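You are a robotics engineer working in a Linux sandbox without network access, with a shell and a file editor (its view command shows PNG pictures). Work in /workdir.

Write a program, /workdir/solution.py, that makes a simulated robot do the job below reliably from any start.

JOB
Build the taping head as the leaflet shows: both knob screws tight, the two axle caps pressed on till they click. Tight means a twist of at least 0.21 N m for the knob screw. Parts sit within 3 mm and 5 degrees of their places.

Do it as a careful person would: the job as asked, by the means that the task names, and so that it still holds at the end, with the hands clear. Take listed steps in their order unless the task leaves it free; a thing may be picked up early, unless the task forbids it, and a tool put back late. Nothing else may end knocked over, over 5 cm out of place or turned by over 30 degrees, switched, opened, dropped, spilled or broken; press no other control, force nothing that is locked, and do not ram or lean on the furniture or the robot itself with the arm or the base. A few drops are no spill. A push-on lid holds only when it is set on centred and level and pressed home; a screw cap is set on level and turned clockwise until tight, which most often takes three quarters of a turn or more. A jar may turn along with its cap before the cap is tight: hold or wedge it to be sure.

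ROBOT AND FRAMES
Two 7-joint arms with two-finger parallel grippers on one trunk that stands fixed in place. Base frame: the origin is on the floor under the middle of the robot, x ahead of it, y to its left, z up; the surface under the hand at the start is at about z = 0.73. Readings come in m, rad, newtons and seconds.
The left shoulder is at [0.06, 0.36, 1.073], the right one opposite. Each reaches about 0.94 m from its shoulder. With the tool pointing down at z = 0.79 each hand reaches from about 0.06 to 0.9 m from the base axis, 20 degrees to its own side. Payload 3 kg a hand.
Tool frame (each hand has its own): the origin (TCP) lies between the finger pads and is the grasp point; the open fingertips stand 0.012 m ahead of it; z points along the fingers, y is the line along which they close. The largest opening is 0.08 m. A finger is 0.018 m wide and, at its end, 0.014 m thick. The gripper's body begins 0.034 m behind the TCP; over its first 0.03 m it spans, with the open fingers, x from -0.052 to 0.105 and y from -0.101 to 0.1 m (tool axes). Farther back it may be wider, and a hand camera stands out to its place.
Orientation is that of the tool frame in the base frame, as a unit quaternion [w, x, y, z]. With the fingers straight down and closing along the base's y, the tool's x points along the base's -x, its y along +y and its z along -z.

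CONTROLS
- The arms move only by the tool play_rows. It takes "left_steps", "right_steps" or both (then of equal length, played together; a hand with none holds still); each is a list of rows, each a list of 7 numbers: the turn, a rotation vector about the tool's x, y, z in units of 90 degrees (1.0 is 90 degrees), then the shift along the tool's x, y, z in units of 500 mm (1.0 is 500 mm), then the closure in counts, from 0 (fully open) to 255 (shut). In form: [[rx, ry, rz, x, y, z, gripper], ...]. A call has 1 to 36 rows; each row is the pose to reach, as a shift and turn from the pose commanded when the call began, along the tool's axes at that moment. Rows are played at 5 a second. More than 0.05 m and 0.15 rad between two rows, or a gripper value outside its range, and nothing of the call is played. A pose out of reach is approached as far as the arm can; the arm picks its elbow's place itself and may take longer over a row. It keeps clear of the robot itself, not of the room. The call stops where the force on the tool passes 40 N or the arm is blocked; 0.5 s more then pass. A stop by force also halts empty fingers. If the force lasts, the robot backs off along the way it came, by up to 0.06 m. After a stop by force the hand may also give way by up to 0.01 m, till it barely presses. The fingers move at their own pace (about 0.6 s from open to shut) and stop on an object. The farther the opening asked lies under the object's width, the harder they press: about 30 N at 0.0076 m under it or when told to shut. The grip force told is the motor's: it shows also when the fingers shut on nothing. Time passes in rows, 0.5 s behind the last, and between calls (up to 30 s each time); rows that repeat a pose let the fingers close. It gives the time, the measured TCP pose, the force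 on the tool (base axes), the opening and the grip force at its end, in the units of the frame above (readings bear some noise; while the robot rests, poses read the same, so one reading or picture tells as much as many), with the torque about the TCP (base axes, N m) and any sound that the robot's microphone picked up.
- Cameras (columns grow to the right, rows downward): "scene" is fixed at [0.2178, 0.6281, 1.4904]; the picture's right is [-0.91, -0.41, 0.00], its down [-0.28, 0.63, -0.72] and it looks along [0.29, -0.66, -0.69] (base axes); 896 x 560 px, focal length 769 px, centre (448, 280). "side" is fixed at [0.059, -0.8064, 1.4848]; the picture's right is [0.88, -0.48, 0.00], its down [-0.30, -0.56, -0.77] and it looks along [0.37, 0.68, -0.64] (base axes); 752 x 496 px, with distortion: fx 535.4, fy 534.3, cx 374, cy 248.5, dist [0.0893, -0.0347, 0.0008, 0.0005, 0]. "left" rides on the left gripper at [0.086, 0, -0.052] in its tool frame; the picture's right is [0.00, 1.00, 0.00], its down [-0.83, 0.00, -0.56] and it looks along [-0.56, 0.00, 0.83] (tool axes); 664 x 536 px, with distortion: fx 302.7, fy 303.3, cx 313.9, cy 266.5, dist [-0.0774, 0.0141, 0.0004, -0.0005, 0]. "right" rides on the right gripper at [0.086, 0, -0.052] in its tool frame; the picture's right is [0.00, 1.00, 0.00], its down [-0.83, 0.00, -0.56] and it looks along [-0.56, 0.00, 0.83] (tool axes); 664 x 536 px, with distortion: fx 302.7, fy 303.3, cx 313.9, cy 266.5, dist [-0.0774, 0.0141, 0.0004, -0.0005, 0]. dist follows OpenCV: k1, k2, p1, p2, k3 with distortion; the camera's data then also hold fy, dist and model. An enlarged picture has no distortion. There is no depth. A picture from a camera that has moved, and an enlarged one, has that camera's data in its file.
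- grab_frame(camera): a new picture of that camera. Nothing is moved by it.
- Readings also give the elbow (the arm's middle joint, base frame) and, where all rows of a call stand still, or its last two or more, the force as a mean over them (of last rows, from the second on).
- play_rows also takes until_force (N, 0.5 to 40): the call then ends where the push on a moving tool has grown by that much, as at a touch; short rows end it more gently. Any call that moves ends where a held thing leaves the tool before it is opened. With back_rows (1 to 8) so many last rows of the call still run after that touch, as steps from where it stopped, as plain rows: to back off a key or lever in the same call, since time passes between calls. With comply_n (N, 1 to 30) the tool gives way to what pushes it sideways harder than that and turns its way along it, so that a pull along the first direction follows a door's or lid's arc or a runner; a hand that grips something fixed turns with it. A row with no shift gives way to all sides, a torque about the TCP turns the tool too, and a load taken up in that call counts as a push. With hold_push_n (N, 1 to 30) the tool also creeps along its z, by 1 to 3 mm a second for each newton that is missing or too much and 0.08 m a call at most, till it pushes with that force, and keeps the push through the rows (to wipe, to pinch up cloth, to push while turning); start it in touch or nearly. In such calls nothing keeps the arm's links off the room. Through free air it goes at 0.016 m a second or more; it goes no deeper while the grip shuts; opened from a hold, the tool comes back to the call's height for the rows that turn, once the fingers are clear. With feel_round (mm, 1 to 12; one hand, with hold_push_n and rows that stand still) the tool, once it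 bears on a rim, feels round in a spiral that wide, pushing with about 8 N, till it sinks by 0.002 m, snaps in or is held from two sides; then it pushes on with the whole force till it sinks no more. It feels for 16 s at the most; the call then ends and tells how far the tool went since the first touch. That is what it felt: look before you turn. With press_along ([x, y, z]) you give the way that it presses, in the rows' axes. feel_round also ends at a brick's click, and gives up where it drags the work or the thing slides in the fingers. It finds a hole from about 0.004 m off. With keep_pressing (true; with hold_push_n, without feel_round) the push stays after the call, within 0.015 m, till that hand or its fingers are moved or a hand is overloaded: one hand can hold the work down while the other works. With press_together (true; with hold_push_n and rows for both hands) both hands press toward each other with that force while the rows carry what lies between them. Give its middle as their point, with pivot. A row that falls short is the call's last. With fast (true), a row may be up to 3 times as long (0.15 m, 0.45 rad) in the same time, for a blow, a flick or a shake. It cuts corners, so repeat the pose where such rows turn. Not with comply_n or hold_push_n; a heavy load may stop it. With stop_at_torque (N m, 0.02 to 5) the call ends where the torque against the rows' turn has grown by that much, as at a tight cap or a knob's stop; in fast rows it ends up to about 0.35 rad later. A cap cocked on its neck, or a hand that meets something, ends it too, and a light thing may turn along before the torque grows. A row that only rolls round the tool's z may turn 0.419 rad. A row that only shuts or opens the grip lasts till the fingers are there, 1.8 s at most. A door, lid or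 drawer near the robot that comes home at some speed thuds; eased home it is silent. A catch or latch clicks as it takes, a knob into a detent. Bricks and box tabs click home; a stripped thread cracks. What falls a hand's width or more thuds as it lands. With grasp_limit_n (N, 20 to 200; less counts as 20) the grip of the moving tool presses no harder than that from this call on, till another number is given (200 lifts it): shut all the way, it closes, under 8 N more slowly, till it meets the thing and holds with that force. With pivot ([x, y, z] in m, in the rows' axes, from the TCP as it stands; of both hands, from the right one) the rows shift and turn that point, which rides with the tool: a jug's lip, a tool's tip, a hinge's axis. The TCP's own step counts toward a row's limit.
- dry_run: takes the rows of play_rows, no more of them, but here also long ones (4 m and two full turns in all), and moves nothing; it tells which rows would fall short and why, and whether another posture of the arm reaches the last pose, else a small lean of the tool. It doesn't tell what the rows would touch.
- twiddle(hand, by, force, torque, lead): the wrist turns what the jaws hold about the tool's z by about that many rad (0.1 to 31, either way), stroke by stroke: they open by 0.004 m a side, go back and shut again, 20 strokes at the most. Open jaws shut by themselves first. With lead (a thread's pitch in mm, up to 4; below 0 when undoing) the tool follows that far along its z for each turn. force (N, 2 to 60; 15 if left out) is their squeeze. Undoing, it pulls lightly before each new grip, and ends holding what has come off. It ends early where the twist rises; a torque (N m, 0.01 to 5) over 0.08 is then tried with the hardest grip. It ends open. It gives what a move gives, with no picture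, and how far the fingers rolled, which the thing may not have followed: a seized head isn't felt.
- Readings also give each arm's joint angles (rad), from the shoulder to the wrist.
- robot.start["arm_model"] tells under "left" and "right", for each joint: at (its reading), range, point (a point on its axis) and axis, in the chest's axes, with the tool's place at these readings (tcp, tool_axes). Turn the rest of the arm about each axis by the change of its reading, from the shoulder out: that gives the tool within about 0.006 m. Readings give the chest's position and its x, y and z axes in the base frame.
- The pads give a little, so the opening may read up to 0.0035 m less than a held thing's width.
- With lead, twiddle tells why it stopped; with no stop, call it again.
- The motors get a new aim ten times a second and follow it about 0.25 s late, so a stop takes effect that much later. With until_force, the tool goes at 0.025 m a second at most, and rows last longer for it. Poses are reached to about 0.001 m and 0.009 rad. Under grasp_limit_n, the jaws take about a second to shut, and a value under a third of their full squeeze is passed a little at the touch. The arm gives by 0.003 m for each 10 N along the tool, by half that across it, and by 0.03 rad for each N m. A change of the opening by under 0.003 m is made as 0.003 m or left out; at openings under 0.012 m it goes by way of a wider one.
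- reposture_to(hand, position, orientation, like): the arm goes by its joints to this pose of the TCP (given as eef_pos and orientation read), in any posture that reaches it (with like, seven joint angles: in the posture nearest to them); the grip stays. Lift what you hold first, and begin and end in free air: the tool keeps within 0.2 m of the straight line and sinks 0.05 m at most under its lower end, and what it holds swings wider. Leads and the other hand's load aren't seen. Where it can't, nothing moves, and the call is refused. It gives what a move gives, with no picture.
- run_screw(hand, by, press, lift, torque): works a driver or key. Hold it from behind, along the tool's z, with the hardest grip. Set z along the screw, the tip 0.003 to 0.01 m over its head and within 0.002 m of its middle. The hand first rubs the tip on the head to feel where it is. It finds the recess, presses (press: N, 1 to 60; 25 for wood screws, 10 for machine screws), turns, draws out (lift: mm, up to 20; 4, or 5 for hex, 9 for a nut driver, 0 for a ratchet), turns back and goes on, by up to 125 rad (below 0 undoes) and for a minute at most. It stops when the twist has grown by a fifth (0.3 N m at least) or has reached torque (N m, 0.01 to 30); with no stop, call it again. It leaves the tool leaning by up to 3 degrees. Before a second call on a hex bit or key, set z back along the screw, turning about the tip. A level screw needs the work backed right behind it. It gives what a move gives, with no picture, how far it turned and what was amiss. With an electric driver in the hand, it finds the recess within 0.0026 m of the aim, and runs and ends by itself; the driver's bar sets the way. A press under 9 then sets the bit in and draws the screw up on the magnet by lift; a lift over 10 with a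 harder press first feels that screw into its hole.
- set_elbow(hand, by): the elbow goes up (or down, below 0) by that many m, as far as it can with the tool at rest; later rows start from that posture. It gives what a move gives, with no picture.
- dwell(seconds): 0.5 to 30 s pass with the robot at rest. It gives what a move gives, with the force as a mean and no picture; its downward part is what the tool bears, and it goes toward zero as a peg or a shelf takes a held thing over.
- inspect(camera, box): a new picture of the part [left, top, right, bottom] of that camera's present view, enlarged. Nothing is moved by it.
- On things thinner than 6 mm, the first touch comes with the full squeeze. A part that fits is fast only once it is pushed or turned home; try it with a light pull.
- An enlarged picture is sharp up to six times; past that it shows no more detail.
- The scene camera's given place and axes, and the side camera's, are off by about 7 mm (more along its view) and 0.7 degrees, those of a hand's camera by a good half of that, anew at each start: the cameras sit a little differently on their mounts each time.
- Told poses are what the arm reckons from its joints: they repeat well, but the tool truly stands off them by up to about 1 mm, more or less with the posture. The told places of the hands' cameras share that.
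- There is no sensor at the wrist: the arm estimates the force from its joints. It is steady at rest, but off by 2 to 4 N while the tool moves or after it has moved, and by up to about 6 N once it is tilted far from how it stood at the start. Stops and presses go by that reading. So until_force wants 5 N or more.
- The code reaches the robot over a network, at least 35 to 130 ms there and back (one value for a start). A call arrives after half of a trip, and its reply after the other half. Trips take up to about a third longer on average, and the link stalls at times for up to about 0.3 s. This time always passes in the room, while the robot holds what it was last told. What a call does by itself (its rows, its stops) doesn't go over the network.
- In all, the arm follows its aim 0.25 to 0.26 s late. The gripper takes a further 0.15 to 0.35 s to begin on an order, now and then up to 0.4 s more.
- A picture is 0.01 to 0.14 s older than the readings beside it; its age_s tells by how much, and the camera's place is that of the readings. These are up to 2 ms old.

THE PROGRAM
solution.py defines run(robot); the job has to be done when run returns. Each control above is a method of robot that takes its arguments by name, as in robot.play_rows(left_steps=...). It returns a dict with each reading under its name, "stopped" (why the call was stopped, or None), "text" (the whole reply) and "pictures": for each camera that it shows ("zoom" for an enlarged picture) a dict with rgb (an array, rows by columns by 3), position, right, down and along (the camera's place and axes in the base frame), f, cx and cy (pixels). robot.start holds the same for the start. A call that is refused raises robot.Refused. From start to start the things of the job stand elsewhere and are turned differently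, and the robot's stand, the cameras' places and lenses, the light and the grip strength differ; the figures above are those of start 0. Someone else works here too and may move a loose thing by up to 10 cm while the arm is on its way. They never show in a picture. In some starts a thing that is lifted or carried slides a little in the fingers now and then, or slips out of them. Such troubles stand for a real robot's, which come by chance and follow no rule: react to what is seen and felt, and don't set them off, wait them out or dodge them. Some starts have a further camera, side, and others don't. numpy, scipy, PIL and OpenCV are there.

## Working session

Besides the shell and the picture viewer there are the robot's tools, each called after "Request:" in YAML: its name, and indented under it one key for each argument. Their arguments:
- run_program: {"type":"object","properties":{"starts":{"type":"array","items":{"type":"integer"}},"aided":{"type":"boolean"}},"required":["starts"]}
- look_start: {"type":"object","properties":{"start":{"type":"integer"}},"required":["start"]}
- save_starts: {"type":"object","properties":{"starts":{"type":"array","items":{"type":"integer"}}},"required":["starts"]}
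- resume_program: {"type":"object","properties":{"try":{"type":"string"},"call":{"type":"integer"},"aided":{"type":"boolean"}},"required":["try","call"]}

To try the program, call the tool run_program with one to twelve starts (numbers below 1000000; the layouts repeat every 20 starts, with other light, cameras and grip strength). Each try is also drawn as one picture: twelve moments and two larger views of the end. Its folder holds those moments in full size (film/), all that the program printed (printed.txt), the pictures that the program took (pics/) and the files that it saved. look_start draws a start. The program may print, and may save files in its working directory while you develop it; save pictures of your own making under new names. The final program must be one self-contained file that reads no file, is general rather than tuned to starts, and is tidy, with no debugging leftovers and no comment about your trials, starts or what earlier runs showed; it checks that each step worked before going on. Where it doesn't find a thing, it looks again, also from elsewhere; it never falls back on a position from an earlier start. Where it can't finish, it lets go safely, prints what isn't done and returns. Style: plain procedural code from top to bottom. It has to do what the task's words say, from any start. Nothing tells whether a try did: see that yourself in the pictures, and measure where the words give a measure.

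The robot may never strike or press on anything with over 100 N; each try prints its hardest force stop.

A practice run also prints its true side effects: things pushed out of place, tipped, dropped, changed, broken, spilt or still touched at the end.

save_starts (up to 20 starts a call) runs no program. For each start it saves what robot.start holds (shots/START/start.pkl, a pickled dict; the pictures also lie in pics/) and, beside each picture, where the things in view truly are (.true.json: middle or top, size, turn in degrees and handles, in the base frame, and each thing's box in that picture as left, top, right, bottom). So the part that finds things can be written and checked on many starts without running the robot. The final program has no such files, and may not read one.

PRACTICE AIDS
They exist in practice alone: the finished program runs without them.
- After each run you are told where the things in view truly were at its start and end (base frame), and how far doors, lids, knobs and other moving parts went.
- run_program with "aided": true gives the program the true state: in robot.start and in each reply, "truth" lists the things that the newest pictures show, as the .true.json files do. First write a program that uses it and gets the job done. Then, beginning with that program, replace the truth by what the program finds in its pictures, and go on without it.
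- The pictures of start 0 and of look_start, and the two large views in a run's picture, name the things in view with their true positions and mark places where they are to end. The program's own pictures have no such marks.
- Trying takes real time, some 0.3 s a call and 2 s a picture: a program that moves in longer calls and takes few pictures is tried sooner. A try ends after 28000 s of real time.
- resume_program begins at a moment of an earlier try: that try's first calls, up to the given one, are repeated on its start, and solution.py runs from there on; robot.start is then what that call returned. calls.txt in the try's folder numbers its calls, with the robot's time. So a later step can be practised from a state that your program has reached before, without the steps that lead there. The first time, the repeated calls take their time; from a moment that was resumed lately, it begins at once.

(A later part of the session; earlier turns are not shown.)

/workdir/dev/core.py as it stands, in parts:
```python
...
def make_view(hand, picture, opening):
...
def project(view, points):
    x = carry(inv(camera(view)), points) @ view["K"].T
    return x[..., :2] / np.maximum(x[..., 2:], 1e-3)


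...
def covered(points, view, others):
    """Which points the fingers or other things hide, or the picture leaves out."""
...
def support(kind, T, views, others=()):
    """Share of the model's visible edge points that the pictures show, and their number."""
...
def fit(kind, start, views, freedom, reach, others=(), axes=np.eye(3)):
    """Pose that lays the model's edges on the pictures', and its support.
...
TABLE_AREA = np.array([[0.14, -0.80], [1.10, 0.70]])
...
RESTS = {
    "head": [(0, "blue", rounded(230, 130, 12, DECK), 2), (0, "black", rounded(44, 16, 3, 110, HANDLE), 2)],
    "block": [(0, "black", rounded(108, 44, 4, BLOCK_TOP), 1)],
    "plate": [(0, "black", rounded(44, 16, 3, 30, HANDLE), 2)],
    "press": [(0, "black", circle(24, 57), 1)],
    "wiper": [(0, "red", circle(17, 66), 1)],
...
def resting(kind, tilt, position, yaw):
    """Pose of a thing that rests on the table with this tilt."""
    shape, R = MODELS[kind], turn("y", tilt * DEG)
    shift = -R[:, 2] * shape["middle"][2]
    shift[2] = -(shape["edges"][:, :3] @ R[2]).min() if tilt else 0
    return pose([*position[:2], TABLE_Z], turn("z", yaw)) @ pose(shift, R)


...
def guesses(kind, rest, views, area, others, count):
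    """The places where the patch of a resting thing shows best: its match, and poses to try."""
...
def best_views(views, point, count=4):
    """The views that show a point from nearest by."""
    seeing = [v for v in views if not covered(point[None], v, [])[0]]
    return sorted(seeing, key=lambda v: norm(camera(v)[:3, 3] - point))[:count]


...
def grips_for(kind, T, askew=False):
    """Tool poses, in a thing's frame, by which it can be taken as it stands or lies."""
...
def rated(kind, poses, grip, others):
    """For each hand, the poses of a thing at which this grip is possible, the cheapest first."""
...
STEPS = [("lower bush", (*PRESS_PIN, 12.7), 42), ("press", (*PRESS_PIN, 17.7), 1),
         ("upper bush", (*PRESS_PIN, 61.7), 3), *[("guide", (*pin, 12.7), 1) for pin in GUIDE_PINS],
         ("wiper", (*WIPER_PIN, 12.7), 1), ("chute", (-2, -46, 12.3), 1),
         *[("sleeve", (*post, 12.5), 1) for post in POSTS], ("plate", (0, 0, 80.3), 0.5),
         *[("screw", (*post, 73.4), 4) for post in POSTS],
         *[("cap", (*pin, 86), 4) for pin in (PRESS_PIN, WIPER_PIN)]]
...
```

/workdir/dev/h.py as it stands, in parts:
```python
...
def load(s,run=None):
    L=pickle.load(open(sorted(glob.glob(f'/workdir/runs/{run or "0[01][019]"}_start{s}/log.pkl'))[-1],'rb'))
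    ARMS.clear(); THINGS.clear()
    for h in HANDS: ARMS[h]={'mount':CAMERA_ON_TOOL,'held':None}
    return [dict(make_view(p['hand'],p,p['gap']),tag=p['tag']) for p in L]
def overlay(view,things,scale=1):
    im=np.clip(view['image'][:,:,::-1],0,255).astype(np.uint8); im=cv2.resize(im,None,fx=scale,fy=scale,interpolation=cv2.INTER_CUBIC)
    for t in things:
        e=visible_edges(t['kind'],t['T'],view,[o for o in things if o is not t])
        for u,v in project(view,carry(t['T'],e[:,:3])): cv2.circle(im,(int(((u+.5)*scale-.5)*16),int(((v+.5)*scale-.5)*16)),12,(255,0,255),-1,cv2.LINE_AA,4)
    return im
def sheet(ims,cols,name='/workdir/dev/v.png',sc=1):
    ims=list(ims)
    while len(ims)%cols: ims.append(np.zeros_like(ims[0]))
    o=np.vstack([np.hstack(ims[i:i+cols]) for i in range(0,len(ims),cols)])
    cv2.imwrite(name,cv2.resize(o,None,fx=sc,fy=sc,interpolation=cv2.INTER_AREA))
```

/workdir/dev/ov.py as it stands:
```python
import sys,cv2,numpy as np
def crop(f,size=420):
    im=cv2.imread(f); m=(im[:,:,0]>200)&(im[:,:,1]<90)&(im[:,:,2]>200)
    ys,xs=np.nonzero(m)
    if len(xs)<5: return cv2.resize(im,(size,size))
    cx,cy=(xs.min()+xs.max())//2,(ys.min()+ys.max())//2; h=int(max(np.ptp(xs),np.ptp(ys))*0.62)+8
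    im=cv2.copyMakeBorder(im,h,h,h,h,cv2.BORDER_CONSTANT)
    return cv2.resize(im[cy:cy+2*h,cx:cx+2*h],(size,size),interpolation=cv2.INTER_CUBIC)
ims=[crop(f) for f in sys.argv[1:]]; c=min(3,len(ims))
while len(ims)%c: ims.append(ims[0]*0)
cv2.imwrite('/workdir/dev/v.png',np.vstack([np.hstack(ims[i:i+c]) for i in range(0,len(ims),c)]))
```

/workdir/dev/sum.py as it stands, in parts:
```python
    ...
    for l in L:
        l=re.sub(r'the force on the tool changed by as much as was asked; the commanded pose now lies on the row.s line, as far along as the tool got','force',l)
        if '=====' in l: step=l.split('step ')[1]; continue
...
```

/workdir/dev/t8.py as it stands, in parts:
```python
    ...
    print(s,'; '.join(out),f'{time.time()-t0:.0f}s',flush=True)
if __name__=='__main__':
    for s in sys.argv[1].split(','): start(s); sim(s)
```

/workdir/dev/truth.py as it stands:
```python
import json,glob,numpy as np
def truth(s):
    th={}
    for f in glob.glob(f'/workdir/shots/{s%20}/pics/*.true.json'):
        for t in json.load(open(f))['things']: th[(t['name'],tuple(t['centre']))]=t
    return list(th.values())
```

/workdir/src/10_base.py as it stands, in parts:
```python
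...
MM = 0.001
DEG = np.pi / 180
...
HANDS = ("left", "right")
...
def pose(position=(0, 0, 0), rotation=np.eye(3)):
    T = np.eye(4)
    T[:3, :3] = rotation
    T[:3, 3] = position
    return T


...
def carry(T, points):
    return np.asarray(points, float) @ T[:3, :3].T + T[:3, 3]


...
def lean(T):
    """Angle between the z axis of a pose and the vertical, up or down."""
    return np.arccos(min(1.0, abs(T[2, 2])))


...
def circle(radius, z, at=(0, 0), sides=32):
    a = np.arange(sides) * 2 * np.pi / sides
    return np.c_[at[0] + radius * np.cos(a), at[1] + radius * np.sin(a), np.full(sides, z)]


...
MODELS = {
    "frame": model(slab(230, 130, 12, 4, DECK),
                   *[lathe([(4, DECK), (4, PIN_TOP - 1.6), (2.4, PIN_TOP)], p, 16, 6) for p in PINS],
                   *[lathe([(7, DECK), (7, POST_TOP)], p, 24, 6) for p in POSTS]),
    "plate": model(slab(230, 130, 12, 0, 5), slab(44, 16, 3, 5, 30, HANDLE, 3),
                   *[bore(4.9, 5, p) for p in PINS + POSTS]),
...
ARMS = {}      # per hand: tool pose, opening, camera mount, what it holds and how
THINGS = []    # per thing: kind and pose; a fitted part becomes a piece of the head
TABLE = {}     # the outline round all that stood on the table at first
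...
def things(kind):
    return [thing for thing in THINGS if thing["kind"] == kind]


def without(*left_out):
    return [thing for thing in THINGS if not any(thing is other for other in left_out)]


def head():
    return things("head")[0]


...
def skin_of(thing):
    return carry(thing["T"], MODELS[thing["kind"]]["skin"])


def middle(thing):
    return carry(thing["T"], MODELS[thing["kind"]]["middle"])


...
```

View /workdir/dev/v.png

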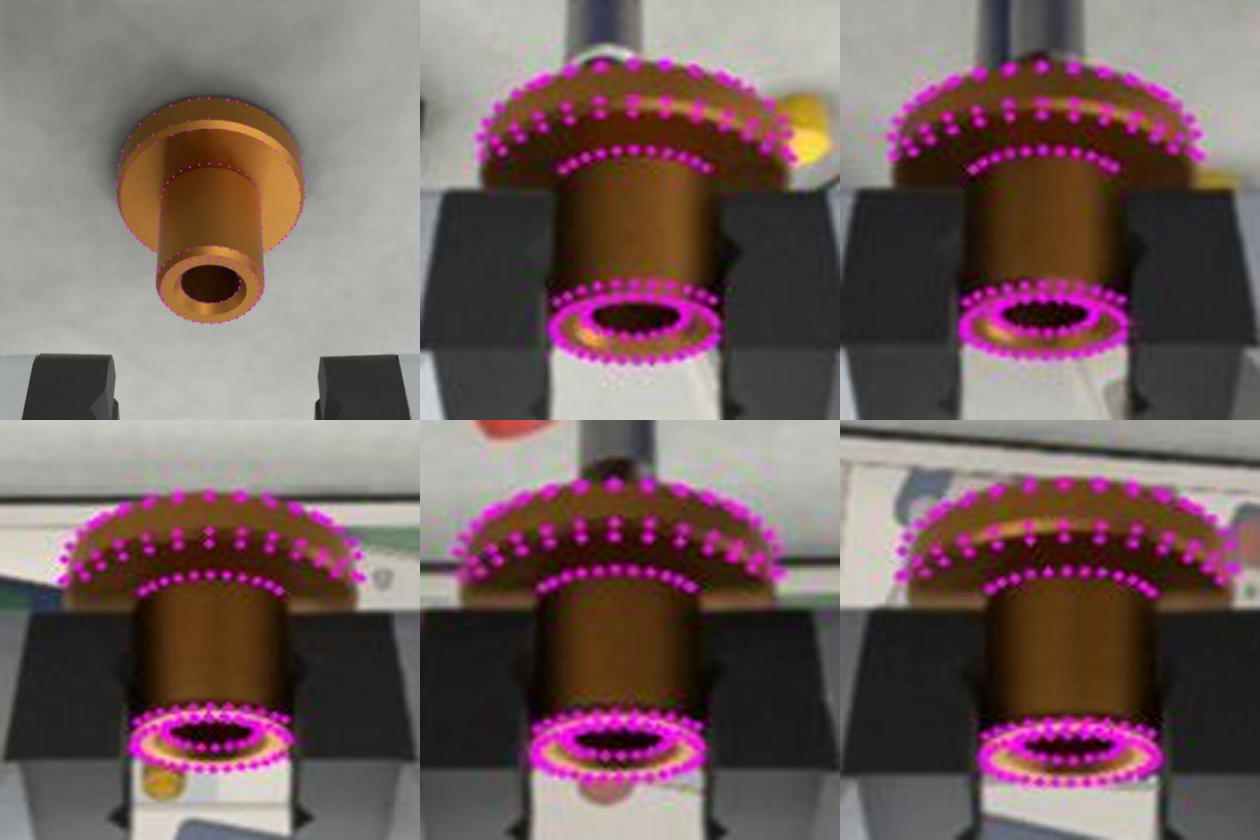

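```bash
cd /workdir && f(){ sed 's/the force on the tool changed by as much as was asked; the commanded pose now lies on the row.s line, as far along as the tool got/force/' | cut -c1-330; }; awk '/step 11/,/step 12/' runs/015_start44/log.txt | head -42 | f; echo; awk '/step 11/,/step 12/' runs/015_start47/log.txt | head -24 | f; echo; tail -12 runs/015_start48/log.txt | f; N=60 python dev/sum.py 015_start44 | tail -26
```

```text
[400 514s] ===== step 11 screw
[402 514s] < next_move = (screw@[ 0.672 -0.372  0.74 ], right, [ 0.6632 -0.3651  0.7498]y-39t25.0, ([ 0.5642 -0.4218  0.7482]y-270t0.0, [ 0.5641 -0.3578  0.7482]y-270t0.0), block@[ 0.564 -0.39   0.745]) cpu0.1
[402 514s] > take  right screw@[ 0.672 -0.372  0.74 ] [ 0.6632 -0.3651  0.7498]y-39t25.0
[407 520s]  fit measure_thing screw share 0.98 n98 d[ 0.6 -0.  -0. ] r[ 0.   0.  -1.1]
[409 523s]  fit measure_thing screw share 0.98 n64 d[ 0.3 -0.2  0.2] r[0.  0.  0.4]
[411 526s]  play_rows {'until_force': 10} |  | F [-0.4, -0.6, 0.9] M [-0.07, 0.2, 0.15] gap 0.04 z 0.7505
[413 531s] < take = True cpu0.1
[413 531s] > put  right block@[ 0.564 -0.39   0.745] ([-0.032  0.     0.018]y0t0.0, [0.032 0.    0.018]y0t0.0)
[417 536s]   fit measure_grip screw share 0.85 n73 d[ 0.3  0.1 -1.4] r[-0.1 -5.  -0.1]
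[417 536s]   fit measure_thing block share 0.98 n54 d[0.1 0.4 0. ] r[-0.  -0.  -0.1]
[419 538s]   fit measure_grip screw share 0.91 n70 d[ 0.3 -0.  -0.7] r[ 0.  -2.5  0. ]
[419 538s]   fit measure_thing block share 1.00 n36 d[ 0.2 -0.  -0.1] r[-0.  0.  0.]
[420 539s]  < line_up = True cpu0.1
[421 540s]  play_rows {'until_force': 8} | stopped in row 3 (right hand): force | F [-0.4, -0.5, 1.2] M [-0.26, -0.12, 0.26] gap 0.027 z 0.7902
[426 546s]   fit measure_grip screw share 0.91 n69 d[ 0.1  0.  -0.1] r[-0.1 -0.1 -0. ]
[426 546s]   fit measure_thing block share 1.00 n47 d[-0.1 -0.2  0.1] r[-0.  0.  0.]
[428 548s]   fit measure_grip screw share 0.87 n71 d[ 0.  0. -0.] r[-0.1  0.   0.1]
[428 548s]   fit measure_thing block share 1.00 n73 d[0.2 0.2 0. ] r[-0.  0.  0.]
[429 550s]  < line_up = True cpu0.1
[430 551s]  play_rows {'until_force': 8} | stopped in row 4 (right hand): force | F [-0.3, 1.3, 1.5] M [-0.31, -0.12, 0.31] gap 0.027 z 0.7894
[435 556s]   fit measure_grip screw share 0.94 n69 d[-0.2 -0.   0. ] r[-0.  -0.3 -0. ]
[435 556s]   fit measure_thing block share 1.00 n49 d[-1.5 -0.2 -0. ] r[-0.   0.   1.2]
[437 559s]   fit measure_grip screw share 0.96 n69 d[ 0. -0. -0.] r[-0. -0.  0.]
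[437 559s]   fit measure_thing block share 1.00 n72 d[-0.1  0.   0.1] r[ 0.  0. -0.]
[438 560s]  < line_up = True cpu0.1
[439 561s]  play_rows {'until_force': 8} | stopped in row 3 (right hand): force | F [-0.3, 0.0, 2.0] M [-0.18, -0.1, 0.28] gap 0.027 z 0.7903
[444 566s]   fit measure_grip screw share 0.94 n69 d[-0.1  0.   0.1] r[-0.  0.  0.]
[444 566s]   fit measure_thing block share 1.00 n47 d[ 0.1  0.3 -0. ] r[-0.  0.  0.]
[446 568s]   fit measure_grip screw share 0.94 n69 d[ 0. -0. -0.] r[-0.   0.1  0. ]
[446 568s]   fit measure_thing block share 1.00 n72 d[ 0.1 -0.  -0.1] r[-0.  0. -0.]
[447 570s]  < line_up = True cpu0.1
[448 571s]  play_rows {'until_force': 8} | stopped in row 3 (right hand): force | F [0.0, 0.3, 1.0] M [-0.25, 0.05, 0.2] gap 0.027 z 0.7906
[449 574s] < put = None cpu0.6
[449 574s] > set_aside  right
[449 574s]  > put  right None ([0.38 0.18 0.73]y0t0.0, [0.46 0.18 0.73]y0t0.0, [0.42 0.24 0.73]y0t0.0, [0.54 0.2  0.73]y0t0.0, [ 0.4  -0.3   0.73]y0t0.0)
[453 577s]   fit measure_grip screw share 0.94 n69 d[-0.2 -0.   0.2] r[-0.  0. -0.]
[455 580s]   play_rows {'until_force': 8} | stopped in row 4 (right hand): force | F [0.2, 0.8, 1.3] M [-0.11, -0.12, 0.27] gap 0.027 z 0.7611
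[455 580s]  < put = [ 0.4  -0.38  0.73]y-140t0.0 cpu0.1
[455 580s]  > leave  right [ 0.4  -0.38  0.73]y-140t0.0
[458 585s]   fit measure_thing screw share 0.45 n85 d[ 6.3  9.7 -0. ] r[-0.   0.   0.6]
[458 585s]   > look_for  right (screw@[ 0.4   -0.38   0.747])
[467 598s]    find screw ['[ 0.403 -0.373  0.74 ] 1.53 t66']

[359 483s] ===== step 11 screw
[361 483s] < next_move = (screw@[ 0.592 -0.382  0.74 ], right, [ 0.6025 -0.3868  0.7491]y-24t35.0, ([ 0.5151 -0.3725  0.748 ]y90t0.0, [ 0.5152 -0.3085  0.748 ]y90t0.0), block@[ 0.515 -0.341  0.745]) cpu0.2
[361 483s] > take  right screw@[ 0.592 -0.382  0.74 ] [ 0.6025 -0.3868  0.7491]y-24t35.0
[366 489s]  fit measure_thing screw share 0.96 n134 d[-0.2 -0.2 -0.2] r[-0.  -0.  -0.7]
[368 491s]  fit measure_thing screw share 0.98 n133 d[ 0.5 -0.  -0.3] r[-0.  -0.   0.1]
[370 494s]  play_rows {'until_force': 10} |  | F [1.7, -0.2, 2.5] M [-0.24, 0.25, 0.18] gap 0.0399 z 0.7487
[372 500s] < take = True cpu0.2
[372 500s] > put  right block@[ 0.515 -0.341  0.745] ([-0.032  0.     0.018]y0t0.0, [0.032 0.    0.018]y0t0.0)
[376 504s]   fit measure_grip screw share 0.95 n106 d[-0.7 -0.1  0.7] r[ 0.1 -0.4 -0.1]
[376 504s]   fit measure_thing block share 0.99 n175 d[-0.   0.5 -0. ] r[ 0. -0.  0.]
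[378 507s]   fit measure_grip screw share 0.98 n104 d[ 0.6  0.  -0.4] r[-0.1 -0.3  0. ]
[378 507s]   fit measure_thing block share 0.91 n172 d[ 0.3 -0.4  0.1] r[ 0.  -0.   0.1]
[379 508s]  < line_up = True cpu0.1
[380 510s]  play_rows {'until_force': 8} |  | F [-0.9, 0.3, 3.6] M [-0.04, 0.01, -0.05] gap 0.0264 z 0.7808
[380 510s] < put = [ 0.5154 -0.3724  0.748 ]y40t0.1 cpu0.2
[380 510s] > leave  right [ 0.5154 -0.3724  0.748 ]y40t0.1
[383 514s]  fit measure_thing screw share 0.99 n82 d[-0.7  0.1  0.1] r[-0.   0.  -1.1]
[383 514s] < leave = None cpu0.0
[385 514s] < next_move = (screw@[ 0.515 -0.372  0.766], right, [ 0.5146 -0.3723  0.7811]y39t0.1, ([ 0.3813 -0.0579  0.8077]y-18t0.1), head@[ 0.489 -0.043  0.787]) cpu0.0
[385 514s] > take  right screw@[ 0.515 -0.372  0.766] [ 0.5146 -0.3723  0.7811]y39t0.1
[390 517s]  fit measure_thing screw share 0.98 n92 d[-0.  -0.2  0.1] r[-0.   0.   2.1]
[392 520s]  fit measure_thing screw share 1.00 n81 d[-0.2 -0.1 -0.1] r[-0.   0.   1.2]
[394 522s]  play_rows {'until_force': 10} |  | F [0.0, 0.2, 2.8] M [0.07, 0.2, -0.05] gap 0.0394 z 0.7819
[396 527s] < take = True cpu0.1

[221 287s]   fit measure_grip guide share 0.94 n101 d[ 0.1  0.1 -0.1] r[-0. -0. -0.]
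[221 287s]   fit measure_thing head share 0.90 n855 d[-0.7 -1.5  0.8] r[-0.   0.1  0.1]
[223 289s]   fit measure_grip guide share 0.97 n101 d[ 0.1  0.  -0. ] r[ 0.  -0.1 -0. ]
[223 289s]   fit measure_thing head share 0.92 n751 d[-0.1 -0.1  0.1] r[ 0. -0.  0.]
[224 290s]  < line_up = True cpu0.3
[225 294s]  play_rows {'until_force': 8} |  | F [-0.3, -1.1, -0.1] M [0.02, 0.05, 0.03] gap 0.023 z 0.8006
[225 294s] < put = [ 0.4244 -0.166   0.7445]y-38t0.1 cpu0.3
[228 298s]  fit measure_thing head share 0.91 n889 d[ 0.2  0.1 -0.2] r[ 0. -0. -0.]
[228 298s]  fit seated guide share 0.88 n124 d[0.2 0.7 0.5] r[-0.1 -0.1  0. ]
[228 298s] < seated = True cpu0.2
[228 298s] ===== step 5 guide
[230 305s] end
  12 screw | [576 853s] > look_for right (screw@[ 0.4 -0.28 0.747])
  12 screw | [585 867s] find screw ['[ 0.411 -0.26 0.741] 1.00 t66']
  12 screw | [592 873s] fit measure_thing screw share 0.52 n134 d[ 1.2 -1.2 0. ] r[-0. 0. 4.1]
  12 screw | [592 873s] > look_for right (screw@[ 0.411 -0.26 0.741])
  12 screw | [601 885s] find screw ['[ 0.411 -0.26 0.74 ] 1.01 t66']
  12 screw | [601 885s] < take = False cpu0.7
  12 screw | [608 891s] fit measure_thing screw share 0.49 n134 d[ 1.3 -1. -0. ] r[ 0. -0. 4.9]
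  12 screw | [608 891s] > look_for right (screw@[ 0.411 -0.26 0.74 ])
  12 screw | [617 904s] find screw ['[ 0.411 -0.252 0.74 ] 0.99 t66']
  12 screw | [617 904s] < take = False cpu0.6
  12 screw | [623 909s] fit gone screw share 0.36 n96 d[-0.5 1.6 0. ] r[0. 0. 1.1]
  12 screw | [624 909s] fit measure_thing screw share 0.46 n95 d[-1. 3.4 -0.2] r[-0. -0. -3.7]
  12 screw | [624 909s] > look_for right (screw@[ 0.411 -0.252 0.74 ])
  12 screw | [634 924s] find screw ['[ 0.41 -0.263 0.74 ] 1.04 t65']
  12 screw | [634 924s] < take = False cpu0.7
  12 screw | [641 930s] fit measure_thing screw share 0.65 n134 d[ 0.9 -1.2 -0.2] r[-0. 0. 7.1]
  12 screw | [643 932s] fit measure_thing screw share 0.58 n132 d[0.2 0.4 0.3] r[ 0. -0. -0.5]
  12 screw | [651 945s] fit measure_grip screw share 0.55 n104 d[ 2.5 0.1 -1.7] r[-0.4 2.8 0.3]
  12 screw | [653 947s] fit measure_grip screw share 0.51 n132 d[ 2.5 0.1 -1.5] r[-0. 6.3 0. ]
  12 screw | [660 954s] fit measure_grip screw share 0.58 n109 d[ 3.4 0.1 -2.6] r[-0.3 3.4 0.1]
  12 screw | [662 957s] fit measure_grip screw share 0.59 n130 d[-0.1 -0.1 0.1] r[-0. 2. 0.]
  12 screw | [669 965s] fit measure_grip screw share 0.59 n140 d[ 2.3 -0.2 -0.7] r[-0.1 7.2 0.1]
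  12 screw | [671 967s] fit measure_grip screw share 0.66 n143 d[-0.4 0.1 -0.1] r[ 0.2 1.7 -0.2]
  13 cap | [720 1160s] fit measure_grip cap share 1.00 n62 d[-1.9 0.1 1.9] r[-0.1 -1.5 -0. ]
  14 cap | [745 1187s] fit measure_grip cap share 1.00 n60 d[-2. 0.1 1.1] r[ 0.2 -1.6 0. ]
  ... 51
```

```bash
cd /workdir && python dev/ov.py runs/015_start44/o0592_screw.jpg runs/015_start44/o0641_screw.jpg runs/015_start44/o0651_screw.jpg runs/015_start44/o0417_screw.jpg runs/015_start46/o0385_screw.jpg runs/015_start41/o0549_cap.jpg; cat > dev/t10.py <<'E'
from h import *
def restore(run,i):
    a,t,tb,MODELS['head'],n=pickle.load(open(f'/workdir/runs/{run}/state{i}.pkl','rb'))
    ARMS.clear(); ARMS.update(a); THINGS[:]=t; TABLE.update(tb)
def topview(name='/workdir/dev/v2.png',extra=()):
    im=np.full((700,1000,3),255,np.uint8); px=lambda p:(int((0.55-p[1])*800),int((0.98-p[0])*800))
    for t in THINGS:
        for p in skin_of(t): cv2.circle(im,px(p),1,(0,0,int(min(255,(p[2]-.73)*2000))),-1)
        cv2.putText(im,t['kind'],px(middle(t)),0,0.45,(255,0,0))
    for p in extra: cv2.circle(im,px(p),1,(0,160,0),-1)
    cv2.imwrite(name,im)
if __name__=='__main__':
    restore(sys.argv[1],int(sys.argv[2])); topview()
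    k,place,drop=STEPS[int(sys.argv[2])]
    for t in things(k):
        for g in grips_for(k,t['T']):
            r=rated(k,[t['T']],g,without(t)); q=rated(k,[head()['T']@pose(np.array(place)*MM+[0,0,drop*MM])],g,without(t))
            print(g[:3,3],round(lean(g)/DEG),{h:(round(r[h][0][0],1) if r[h] else None,round(q[h][0][0],1) if q[h] else None) for h in HANDS})
E
cd dev && python t10.py 015_start48 5
```

```text
[-0.     0.     0.057] 0 {'left': (None, np.float64(0.6)), 'right': (None, np.float64(0.6))}
[-0.     0.     0.066] 0 {'left': (None, np.float64(1.0)), 'right': (None, np.float64(1.0))}
[0.001 0.    0.057] 10 {'left': (None, np.float64(0.9)), 'right': (None, np.float64(0.7))}
[-0.001  0.     0.057] 10 {'left': (None, np.float64(0.7)), 'right': (None, np.float64(0.9))}
[0.002 0.    0.057] 20 {'left': (None, np.float64(1.4)), 'right': (None, np.float64(1.2))}
[-0.002  0.     0.057] 20 {'left': (None, np.float64(1.0)), 'right': (None, np.float64(1.3))}
[0.003 0.    0.056] 30 {'left': (None, np.float64(4.7)), 'right': (None, np.float64(2.8))}
[-0.003  0.     0.056] 30 {'left': (None, np.float64(1.7)), 'right': (None, np.float64(2.9))}
[0.004 0.    0.055] 45 {'left': (None, None), 'right': (None, None)}
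[-0.004  0.     0.055] 45 {'left': (None, np.float64(5.0)), 'right': (None, np.float64(6.6))}
```

View /workdir/dev/v.png

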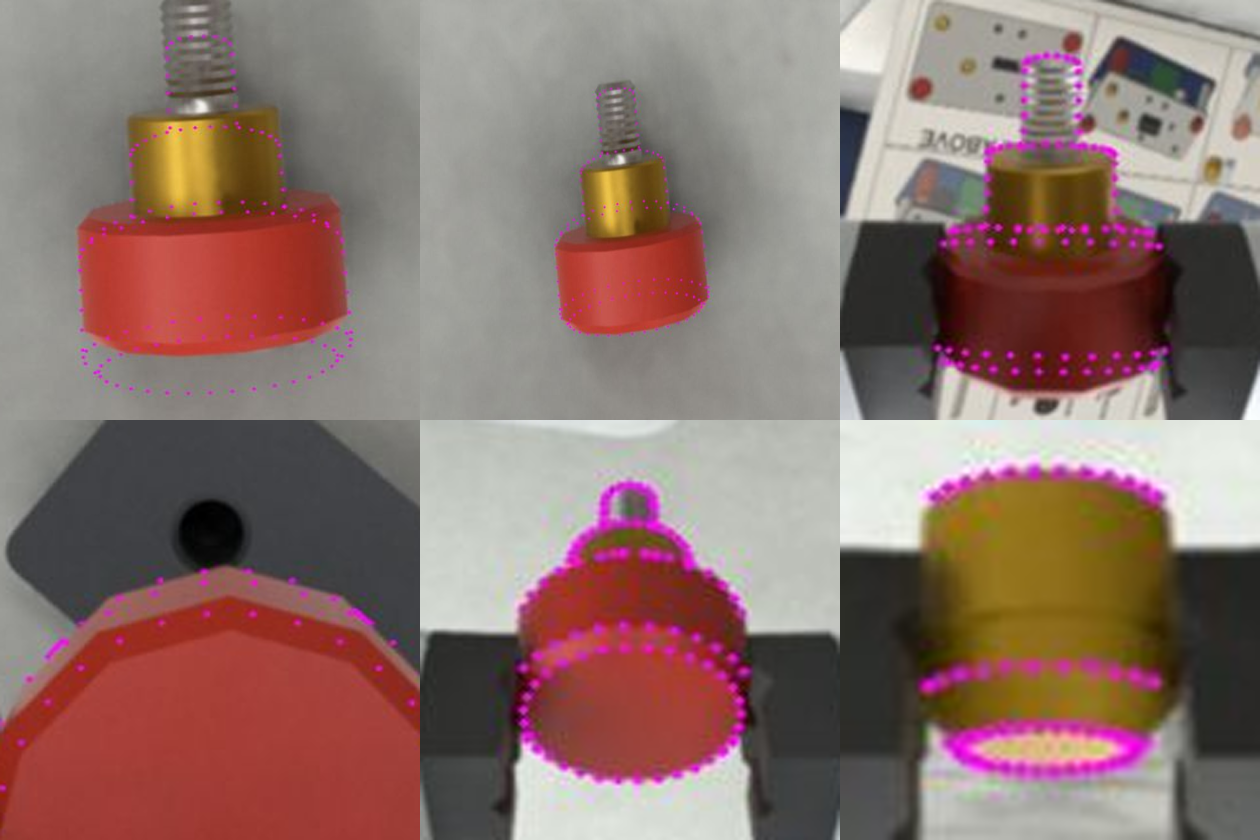

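View /workdir/dev/v2.png

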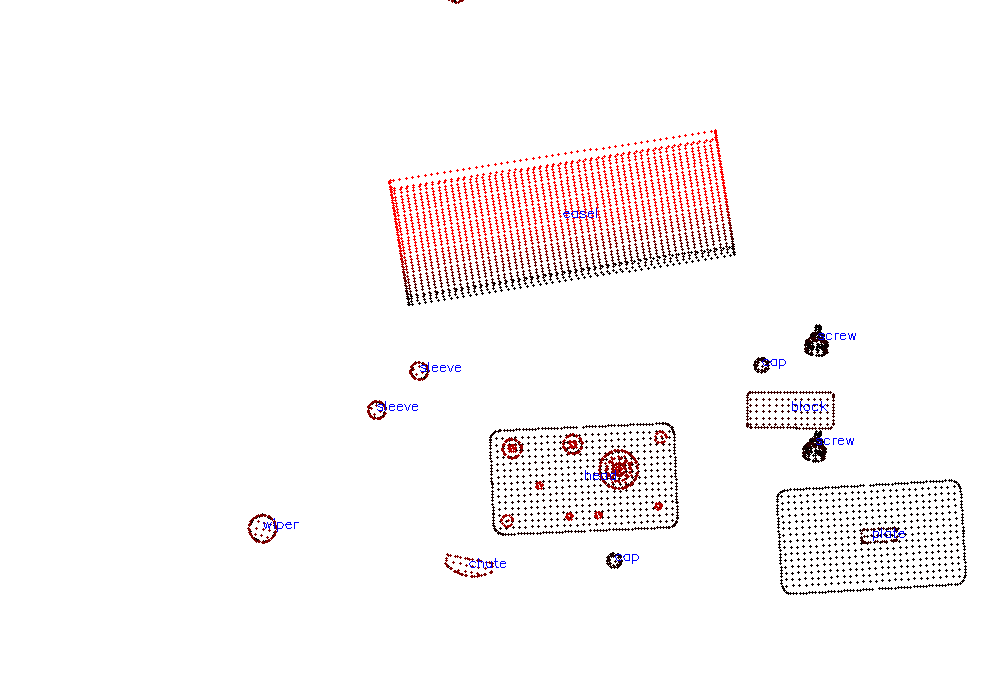

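```bash
cd /workdir && grep -h "find guide\|find sleeve" runs/015*/log.txt | cut -c1-170; ls runs/015_start48/pics | head -40 | tr '\n' ' '; cat runs/015_start48/pics/0*_left.json | tail -1 | cut -c1-600; cat >> dev/h.py <<'E'
import json,os
def restore(run,i):
    a,t,tb,MODELS['head'],n=pickle.load(open(f'/workdir/runs/{run}/state{i}.pkl','rb'))
    ARMS.clear(); ARMS.update(a); THINGS[:]=t; TABLE.update(tb)
def pics(run,lo,hi,hand=None,gap=0.08):
    out=[]
    for f in sorted(glob.glob(f'/workdir/runs/{run}/pics/*.png'),key=lambda f:int(os.path.basename(f).split('_')[0])):
        n,c=os.path.basename(f)[:-4].split('_')[:2]
        if lo<=int(n)<=hi and (c in HANDS or (c=='zoom' and hand)):
            p=json.load(open(f[:-4]+'.json')); p['rgb']=cv2.imread(f)[:,:,::-1]
            out.append(dict(make_view(c if c in HANDS else hand,p,gap),n=int(n)))
    return out
E
cat > dev/t11.py <<'E'
from h import *
restore('015_start48',0); V=pics('015_start48',1,40); print([v['n'] for v in V])
oth=[t for t in THINGS if t['kind'] in('head','easel','block','plate','press','wiper','chute','sleeve')]
for m,st in guesses('guide',RESTS['guide'][0],V,TABLE_AREA,oth,12):
    near=best_views(V,carry(st[0],MODELS['guide']['middle'])); T,sh=fit('guide',st[0],near,(8,8,1,.1,.1,20),6,oth); print(T[:2,3],round(m,2),round(sh,2),[v['n'] for v in near],support('guide',T,near,oth)[1])
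t={'kind':'guide','T':resting('guide',0,(0.51,-0.26),0)}
ims=[]
for v in V:
    uv=project(v,middle(t)[None])[0]
    if (uv>0).all() and (uv<[664,536]).all():
        im=cv2.copyMakeBorder(np.clip(v['image'][:,:,::-1],0,255).astype(np.uint8),60,60,60,60,0); u,w=uv.astype(int); ims.append(cv2.resize(im[w:w+120,u:u+120],(240,240),interpolation=cv2.INTER_CUBIC))
sheet(ims,4)
E
cd dev; python t11.py
```

```text
[61 78s]  find sleeve ['[0.567 0.071 0.764] 1.30 t0', '[0.425 0.381 0.764] 1.21 t0']
[61 78s]  find guide ['[ 0.604 -0.04   0.764] 1.31 t0', '[0.555 0.249 0.763] 1.24 t0', '[0.704 0.213 0.763] 1.21 t0']
[61 75s]  find sleeve ['[ 0.511 -0.22   0.764] 1.24 t0', '[0.561 0.131 0.765] 1.14 t0']
[61 75s]  find guide ['[ 0.539 -0.021  0.764] 1.29 t0', '[0.254 0.142 0.763] 1.18 t0']
[88 117s]  find sleeve []
[88 117s]  find guide ['[0.41  0.148 0.764] 1.12 t0']
[61 76s]  find sleeve ['[0.782 0.263 0.765] 1.29 t0', '[0.728 0.174 0.765] 1.28 t0']
[61 76s]  find guide ['[0.581 0.184 0.763] 1.25 t0', '[0.64  0.257 0.764] 1.25 t0', '[0.534 0.051 0.764] 1.21 t0']
[61 77s]  find sleeve ['[0.396 0.321 0.764] 1.14 t0', '[0.527 0.116 0.765] 1.02 t0']
[61 77s]  find guide ['[0.371 0.223 0.763] 1.10 t0', '[ 0.442 -0.155  0.764] 1.05 t0', '[0.525 0.185 0.763] 1.05 t0']
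[234 289s]   find guide ['[0.37  0.224 0.764] 1.32 t0']
[61 75s]  find sleeve ['[0.565 0.215 0.763] 1.30 t0', '[0.471 0.141 0.764] 1.28 t0']
[61 75s]  find guide ['[0.547 0.075 0.763] 1.11 t0', '[ 0.415 -0.134  0.763] 1.08 t0', '[ 0.399 -0.222  0.763] 1.02 t0']
[61 78s]  find sleeve ['[ 0.565 -0.075  0.764] 1.31 t0', '[0.426 0.397 0.764] 1.27 t0']
[61 78s]  find guide ['[ 0.257 -0.03   0.763] 1.35 t0', '[0.55  0.212 0.763] 1.32 t0', '[0.509 0.228 0.763] 1.29 t0']
[61 78s]  find sleeve ['[0.291 0.156 0.764] 1.37 t0', '[0.505 0.257 0.765] 1.37 t0']
[61 78s]  find guide ['[0.361 0.378 0.763] 1.35 t0', '[0.343 0.195 0.763] 1.29 t0', '[0.429 0.204 0.763] 1.26 t0']
[61 76s]  find sleeve ['[0.516 0.026 0.765] 1.11 t0', '[0.467 0.079 0.765] 1.08 t0']
[61 76s]  find guide ['[ 0.989 -0.021  0.763] 1.43 t0', '[0.598 0.151 0.764] 1.26 t0']
[88 118s]  find sleeve []
[88 118s]  find guide ['[ 0.531 -0.157  0.763] 1.11 t0']
000_left.json 000_left.png 000_right.json 000_right.png 000_scene.json 000_scene.png 000_side.json 000_side.png 006_left.json 006_left.png 009_left.json 009_left.png 013_left.json 013_left.png 016_left.json 016_left.png 022_right.json 022_right.png 026_right.json 026_right.png 029_right.json 029_right.png 033_right.json 033_right.png 037_zoom.json 037_zoom.png 040_zoom.json 040_zoom.png 044_zoom.json 044_zoom.png 047_zoom.json 047_zoom.png 051_zoom.json 051_zoom.png 059_zoom.json 059_zoom.png 062_zoom.json 062_zoom.png 066_zoom.json 066_zoom.png {"position": [0.4428, -0.0193, 1.1273], "right": [0.0007, 1.0, 0.0004], "down": [0.8256, -0.0008, 0.5643], "along": [0.5643, -0.0, -0.8256], "f": 302.7, "cx": 313.9, "cy": 266.5, "fy": 303.3, "dist": [-0.0774, 0.0141, 0.0004, -0.0005, 0], "model": "radial", "age_s": 0.035}{"position": [0.369, 0.3607, 1.1126], "right": [0.0018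, 1.0, -0.0008], "down": [0.9419, -0.0014, 0.3361], "along": [0.3361, -0.0013, -0.9419], "f": 302.7, "cx": 313.9, "cy": 266.5, "fy": 303.3, "dist": [-0.0774, 0.0141, 0.0004, -0.0005, 0], "model": "radial", "age_s": 0.013}{"position": [0.5906, 0.3398, 1.1104], "right": [0.0
[6, 9, 13, 16, 22, 26, 29, 33]
[ 0.989 -0.021] 0.5 0.92 [13, 29] 13
[ 0.992 -0.038] 0.42 0.71 [29, 13] 14
[ 0.321 -0.526] 0.42 0.34 [22] 124
[ 0.669 -0.207] 0.41 0.45 [29, 26, 13, 33] 269
[ 1.005 -0.124] 0.4 0.19 [29, 13, 9] 58
[ 0.316 -0.545] 0.39 0.27 [22] 116
[0.597 0.151] 0.39 0.87 [13, 9, 16, 6] 505
[ 0.997 -0.074] 0.39 0.27 [29, 13, 9] 45
[ 0.53  -0.157] 0.38 0.52 [29, 33, 13, 26] 564
[ 0.511 -0.258] 0.35 0.54 [29, 26, 33, 22] 566
[ 0.891 -0.718] 0.34 0.43 [26, 22] 138
[ 1.004 -0.113] 0.32 0.85 [29, 13] 13
```

View /workdir/dev/v.png

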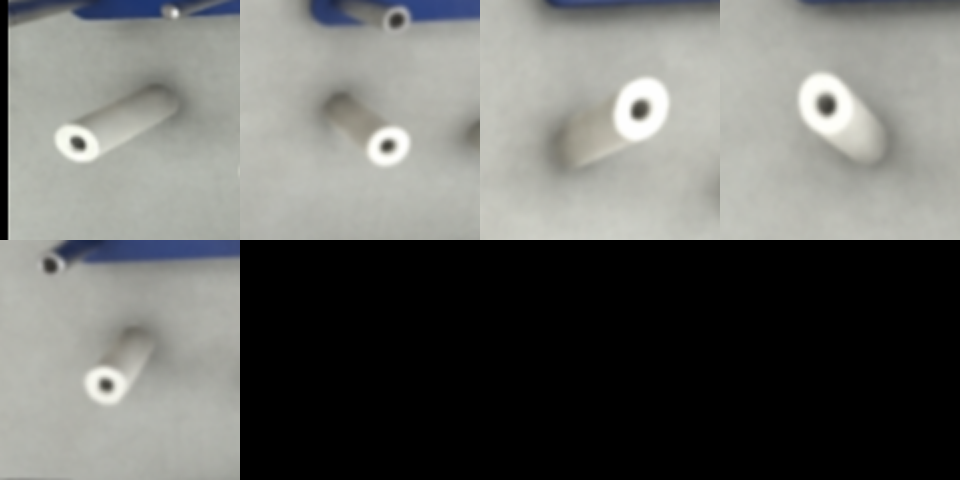

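```bash
cd /workdir && sed -n '19,30p' runs/015_start45/log.txt | cut -c1-200; cat > dev/t11.py <<'E'
from h import *
restore('015_start45',0); V=pics('015_start45',60,71,gap=0.028); v=V[-1]; print([v['n'] for v in V])
for t in THINGS: print(t['kind'],covered(skin_of(t),v,without(t)).mean().round(2), fit(t['kind'],t['T'],[v],(3,3,.5,.1,.1,3),3,without(t))[1])
sheet([overlay(v,THINGS)],1)
E
cd dev; python t11.py
```

```text
[63 75s] > take  left lower bush@[0.439 0.248 0.738] [0.4394 0.2482 0.7475]y-19t0.0
[69 95s]  fit measure_thing lower bush share 0.98 n187 d[0.2 0.9 0.7] r[-0.  -0.  -1.1]
[71 97s]  fit measure_thing lower bush share 0.01 n171 d[1.  0.1 0. ] r[-0.  0. -0.]
[72 100s]  > look_for  left (lower bush@[0.44  0.249 0.739])
[81 111s]   find lower bush ['[0.423 0.157 0.739] 1.67 t0']
[81 111s]  < look_for = None cpu0.3
[81 111s] < take = False cpu0.5
[83 111s] < next_move = (lower bush@[0.423 0.157 0.739], left, [0.4223 0.1565 0.7504]y-169t10.0, ([ 0.5513 -0.065   0.7848]y87t0.1), head@[ 0.559 -0.109  0.78 ]) cpu0.3
[83 111s] > take  left lower bush@[0.423 0.157 0.739] [0.4223 0.1565 0.7504]y-169t10.0
[88 114s]  fit measure_thing lower bush share 0.95 n187 d[0.5 0.1 0.5] r[-0.   0.   1.1]
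[90 117s]  fit measure_thing lower bush share 0.99 n174 d[ 0.4  0.4 -0.1] r[-0.   0.   1.7]
[92 119s]  play_rows {'until_force': 10} |  | F [-1.3, 1.7, 0.1] M [-0.31, -0.17, -0.16] gap 0.0279 z 0.7511Traceback (most recent call last):
  File "/workdir/dev/t11.py", line 2, in <module>
    restore('015_start45',0); V=pics('015_start45',60,71,gap=0.028); v=V[-1]; print([v['n'] for v in V])
                                                                       ~^^^^
IndexError: list index out of range
```

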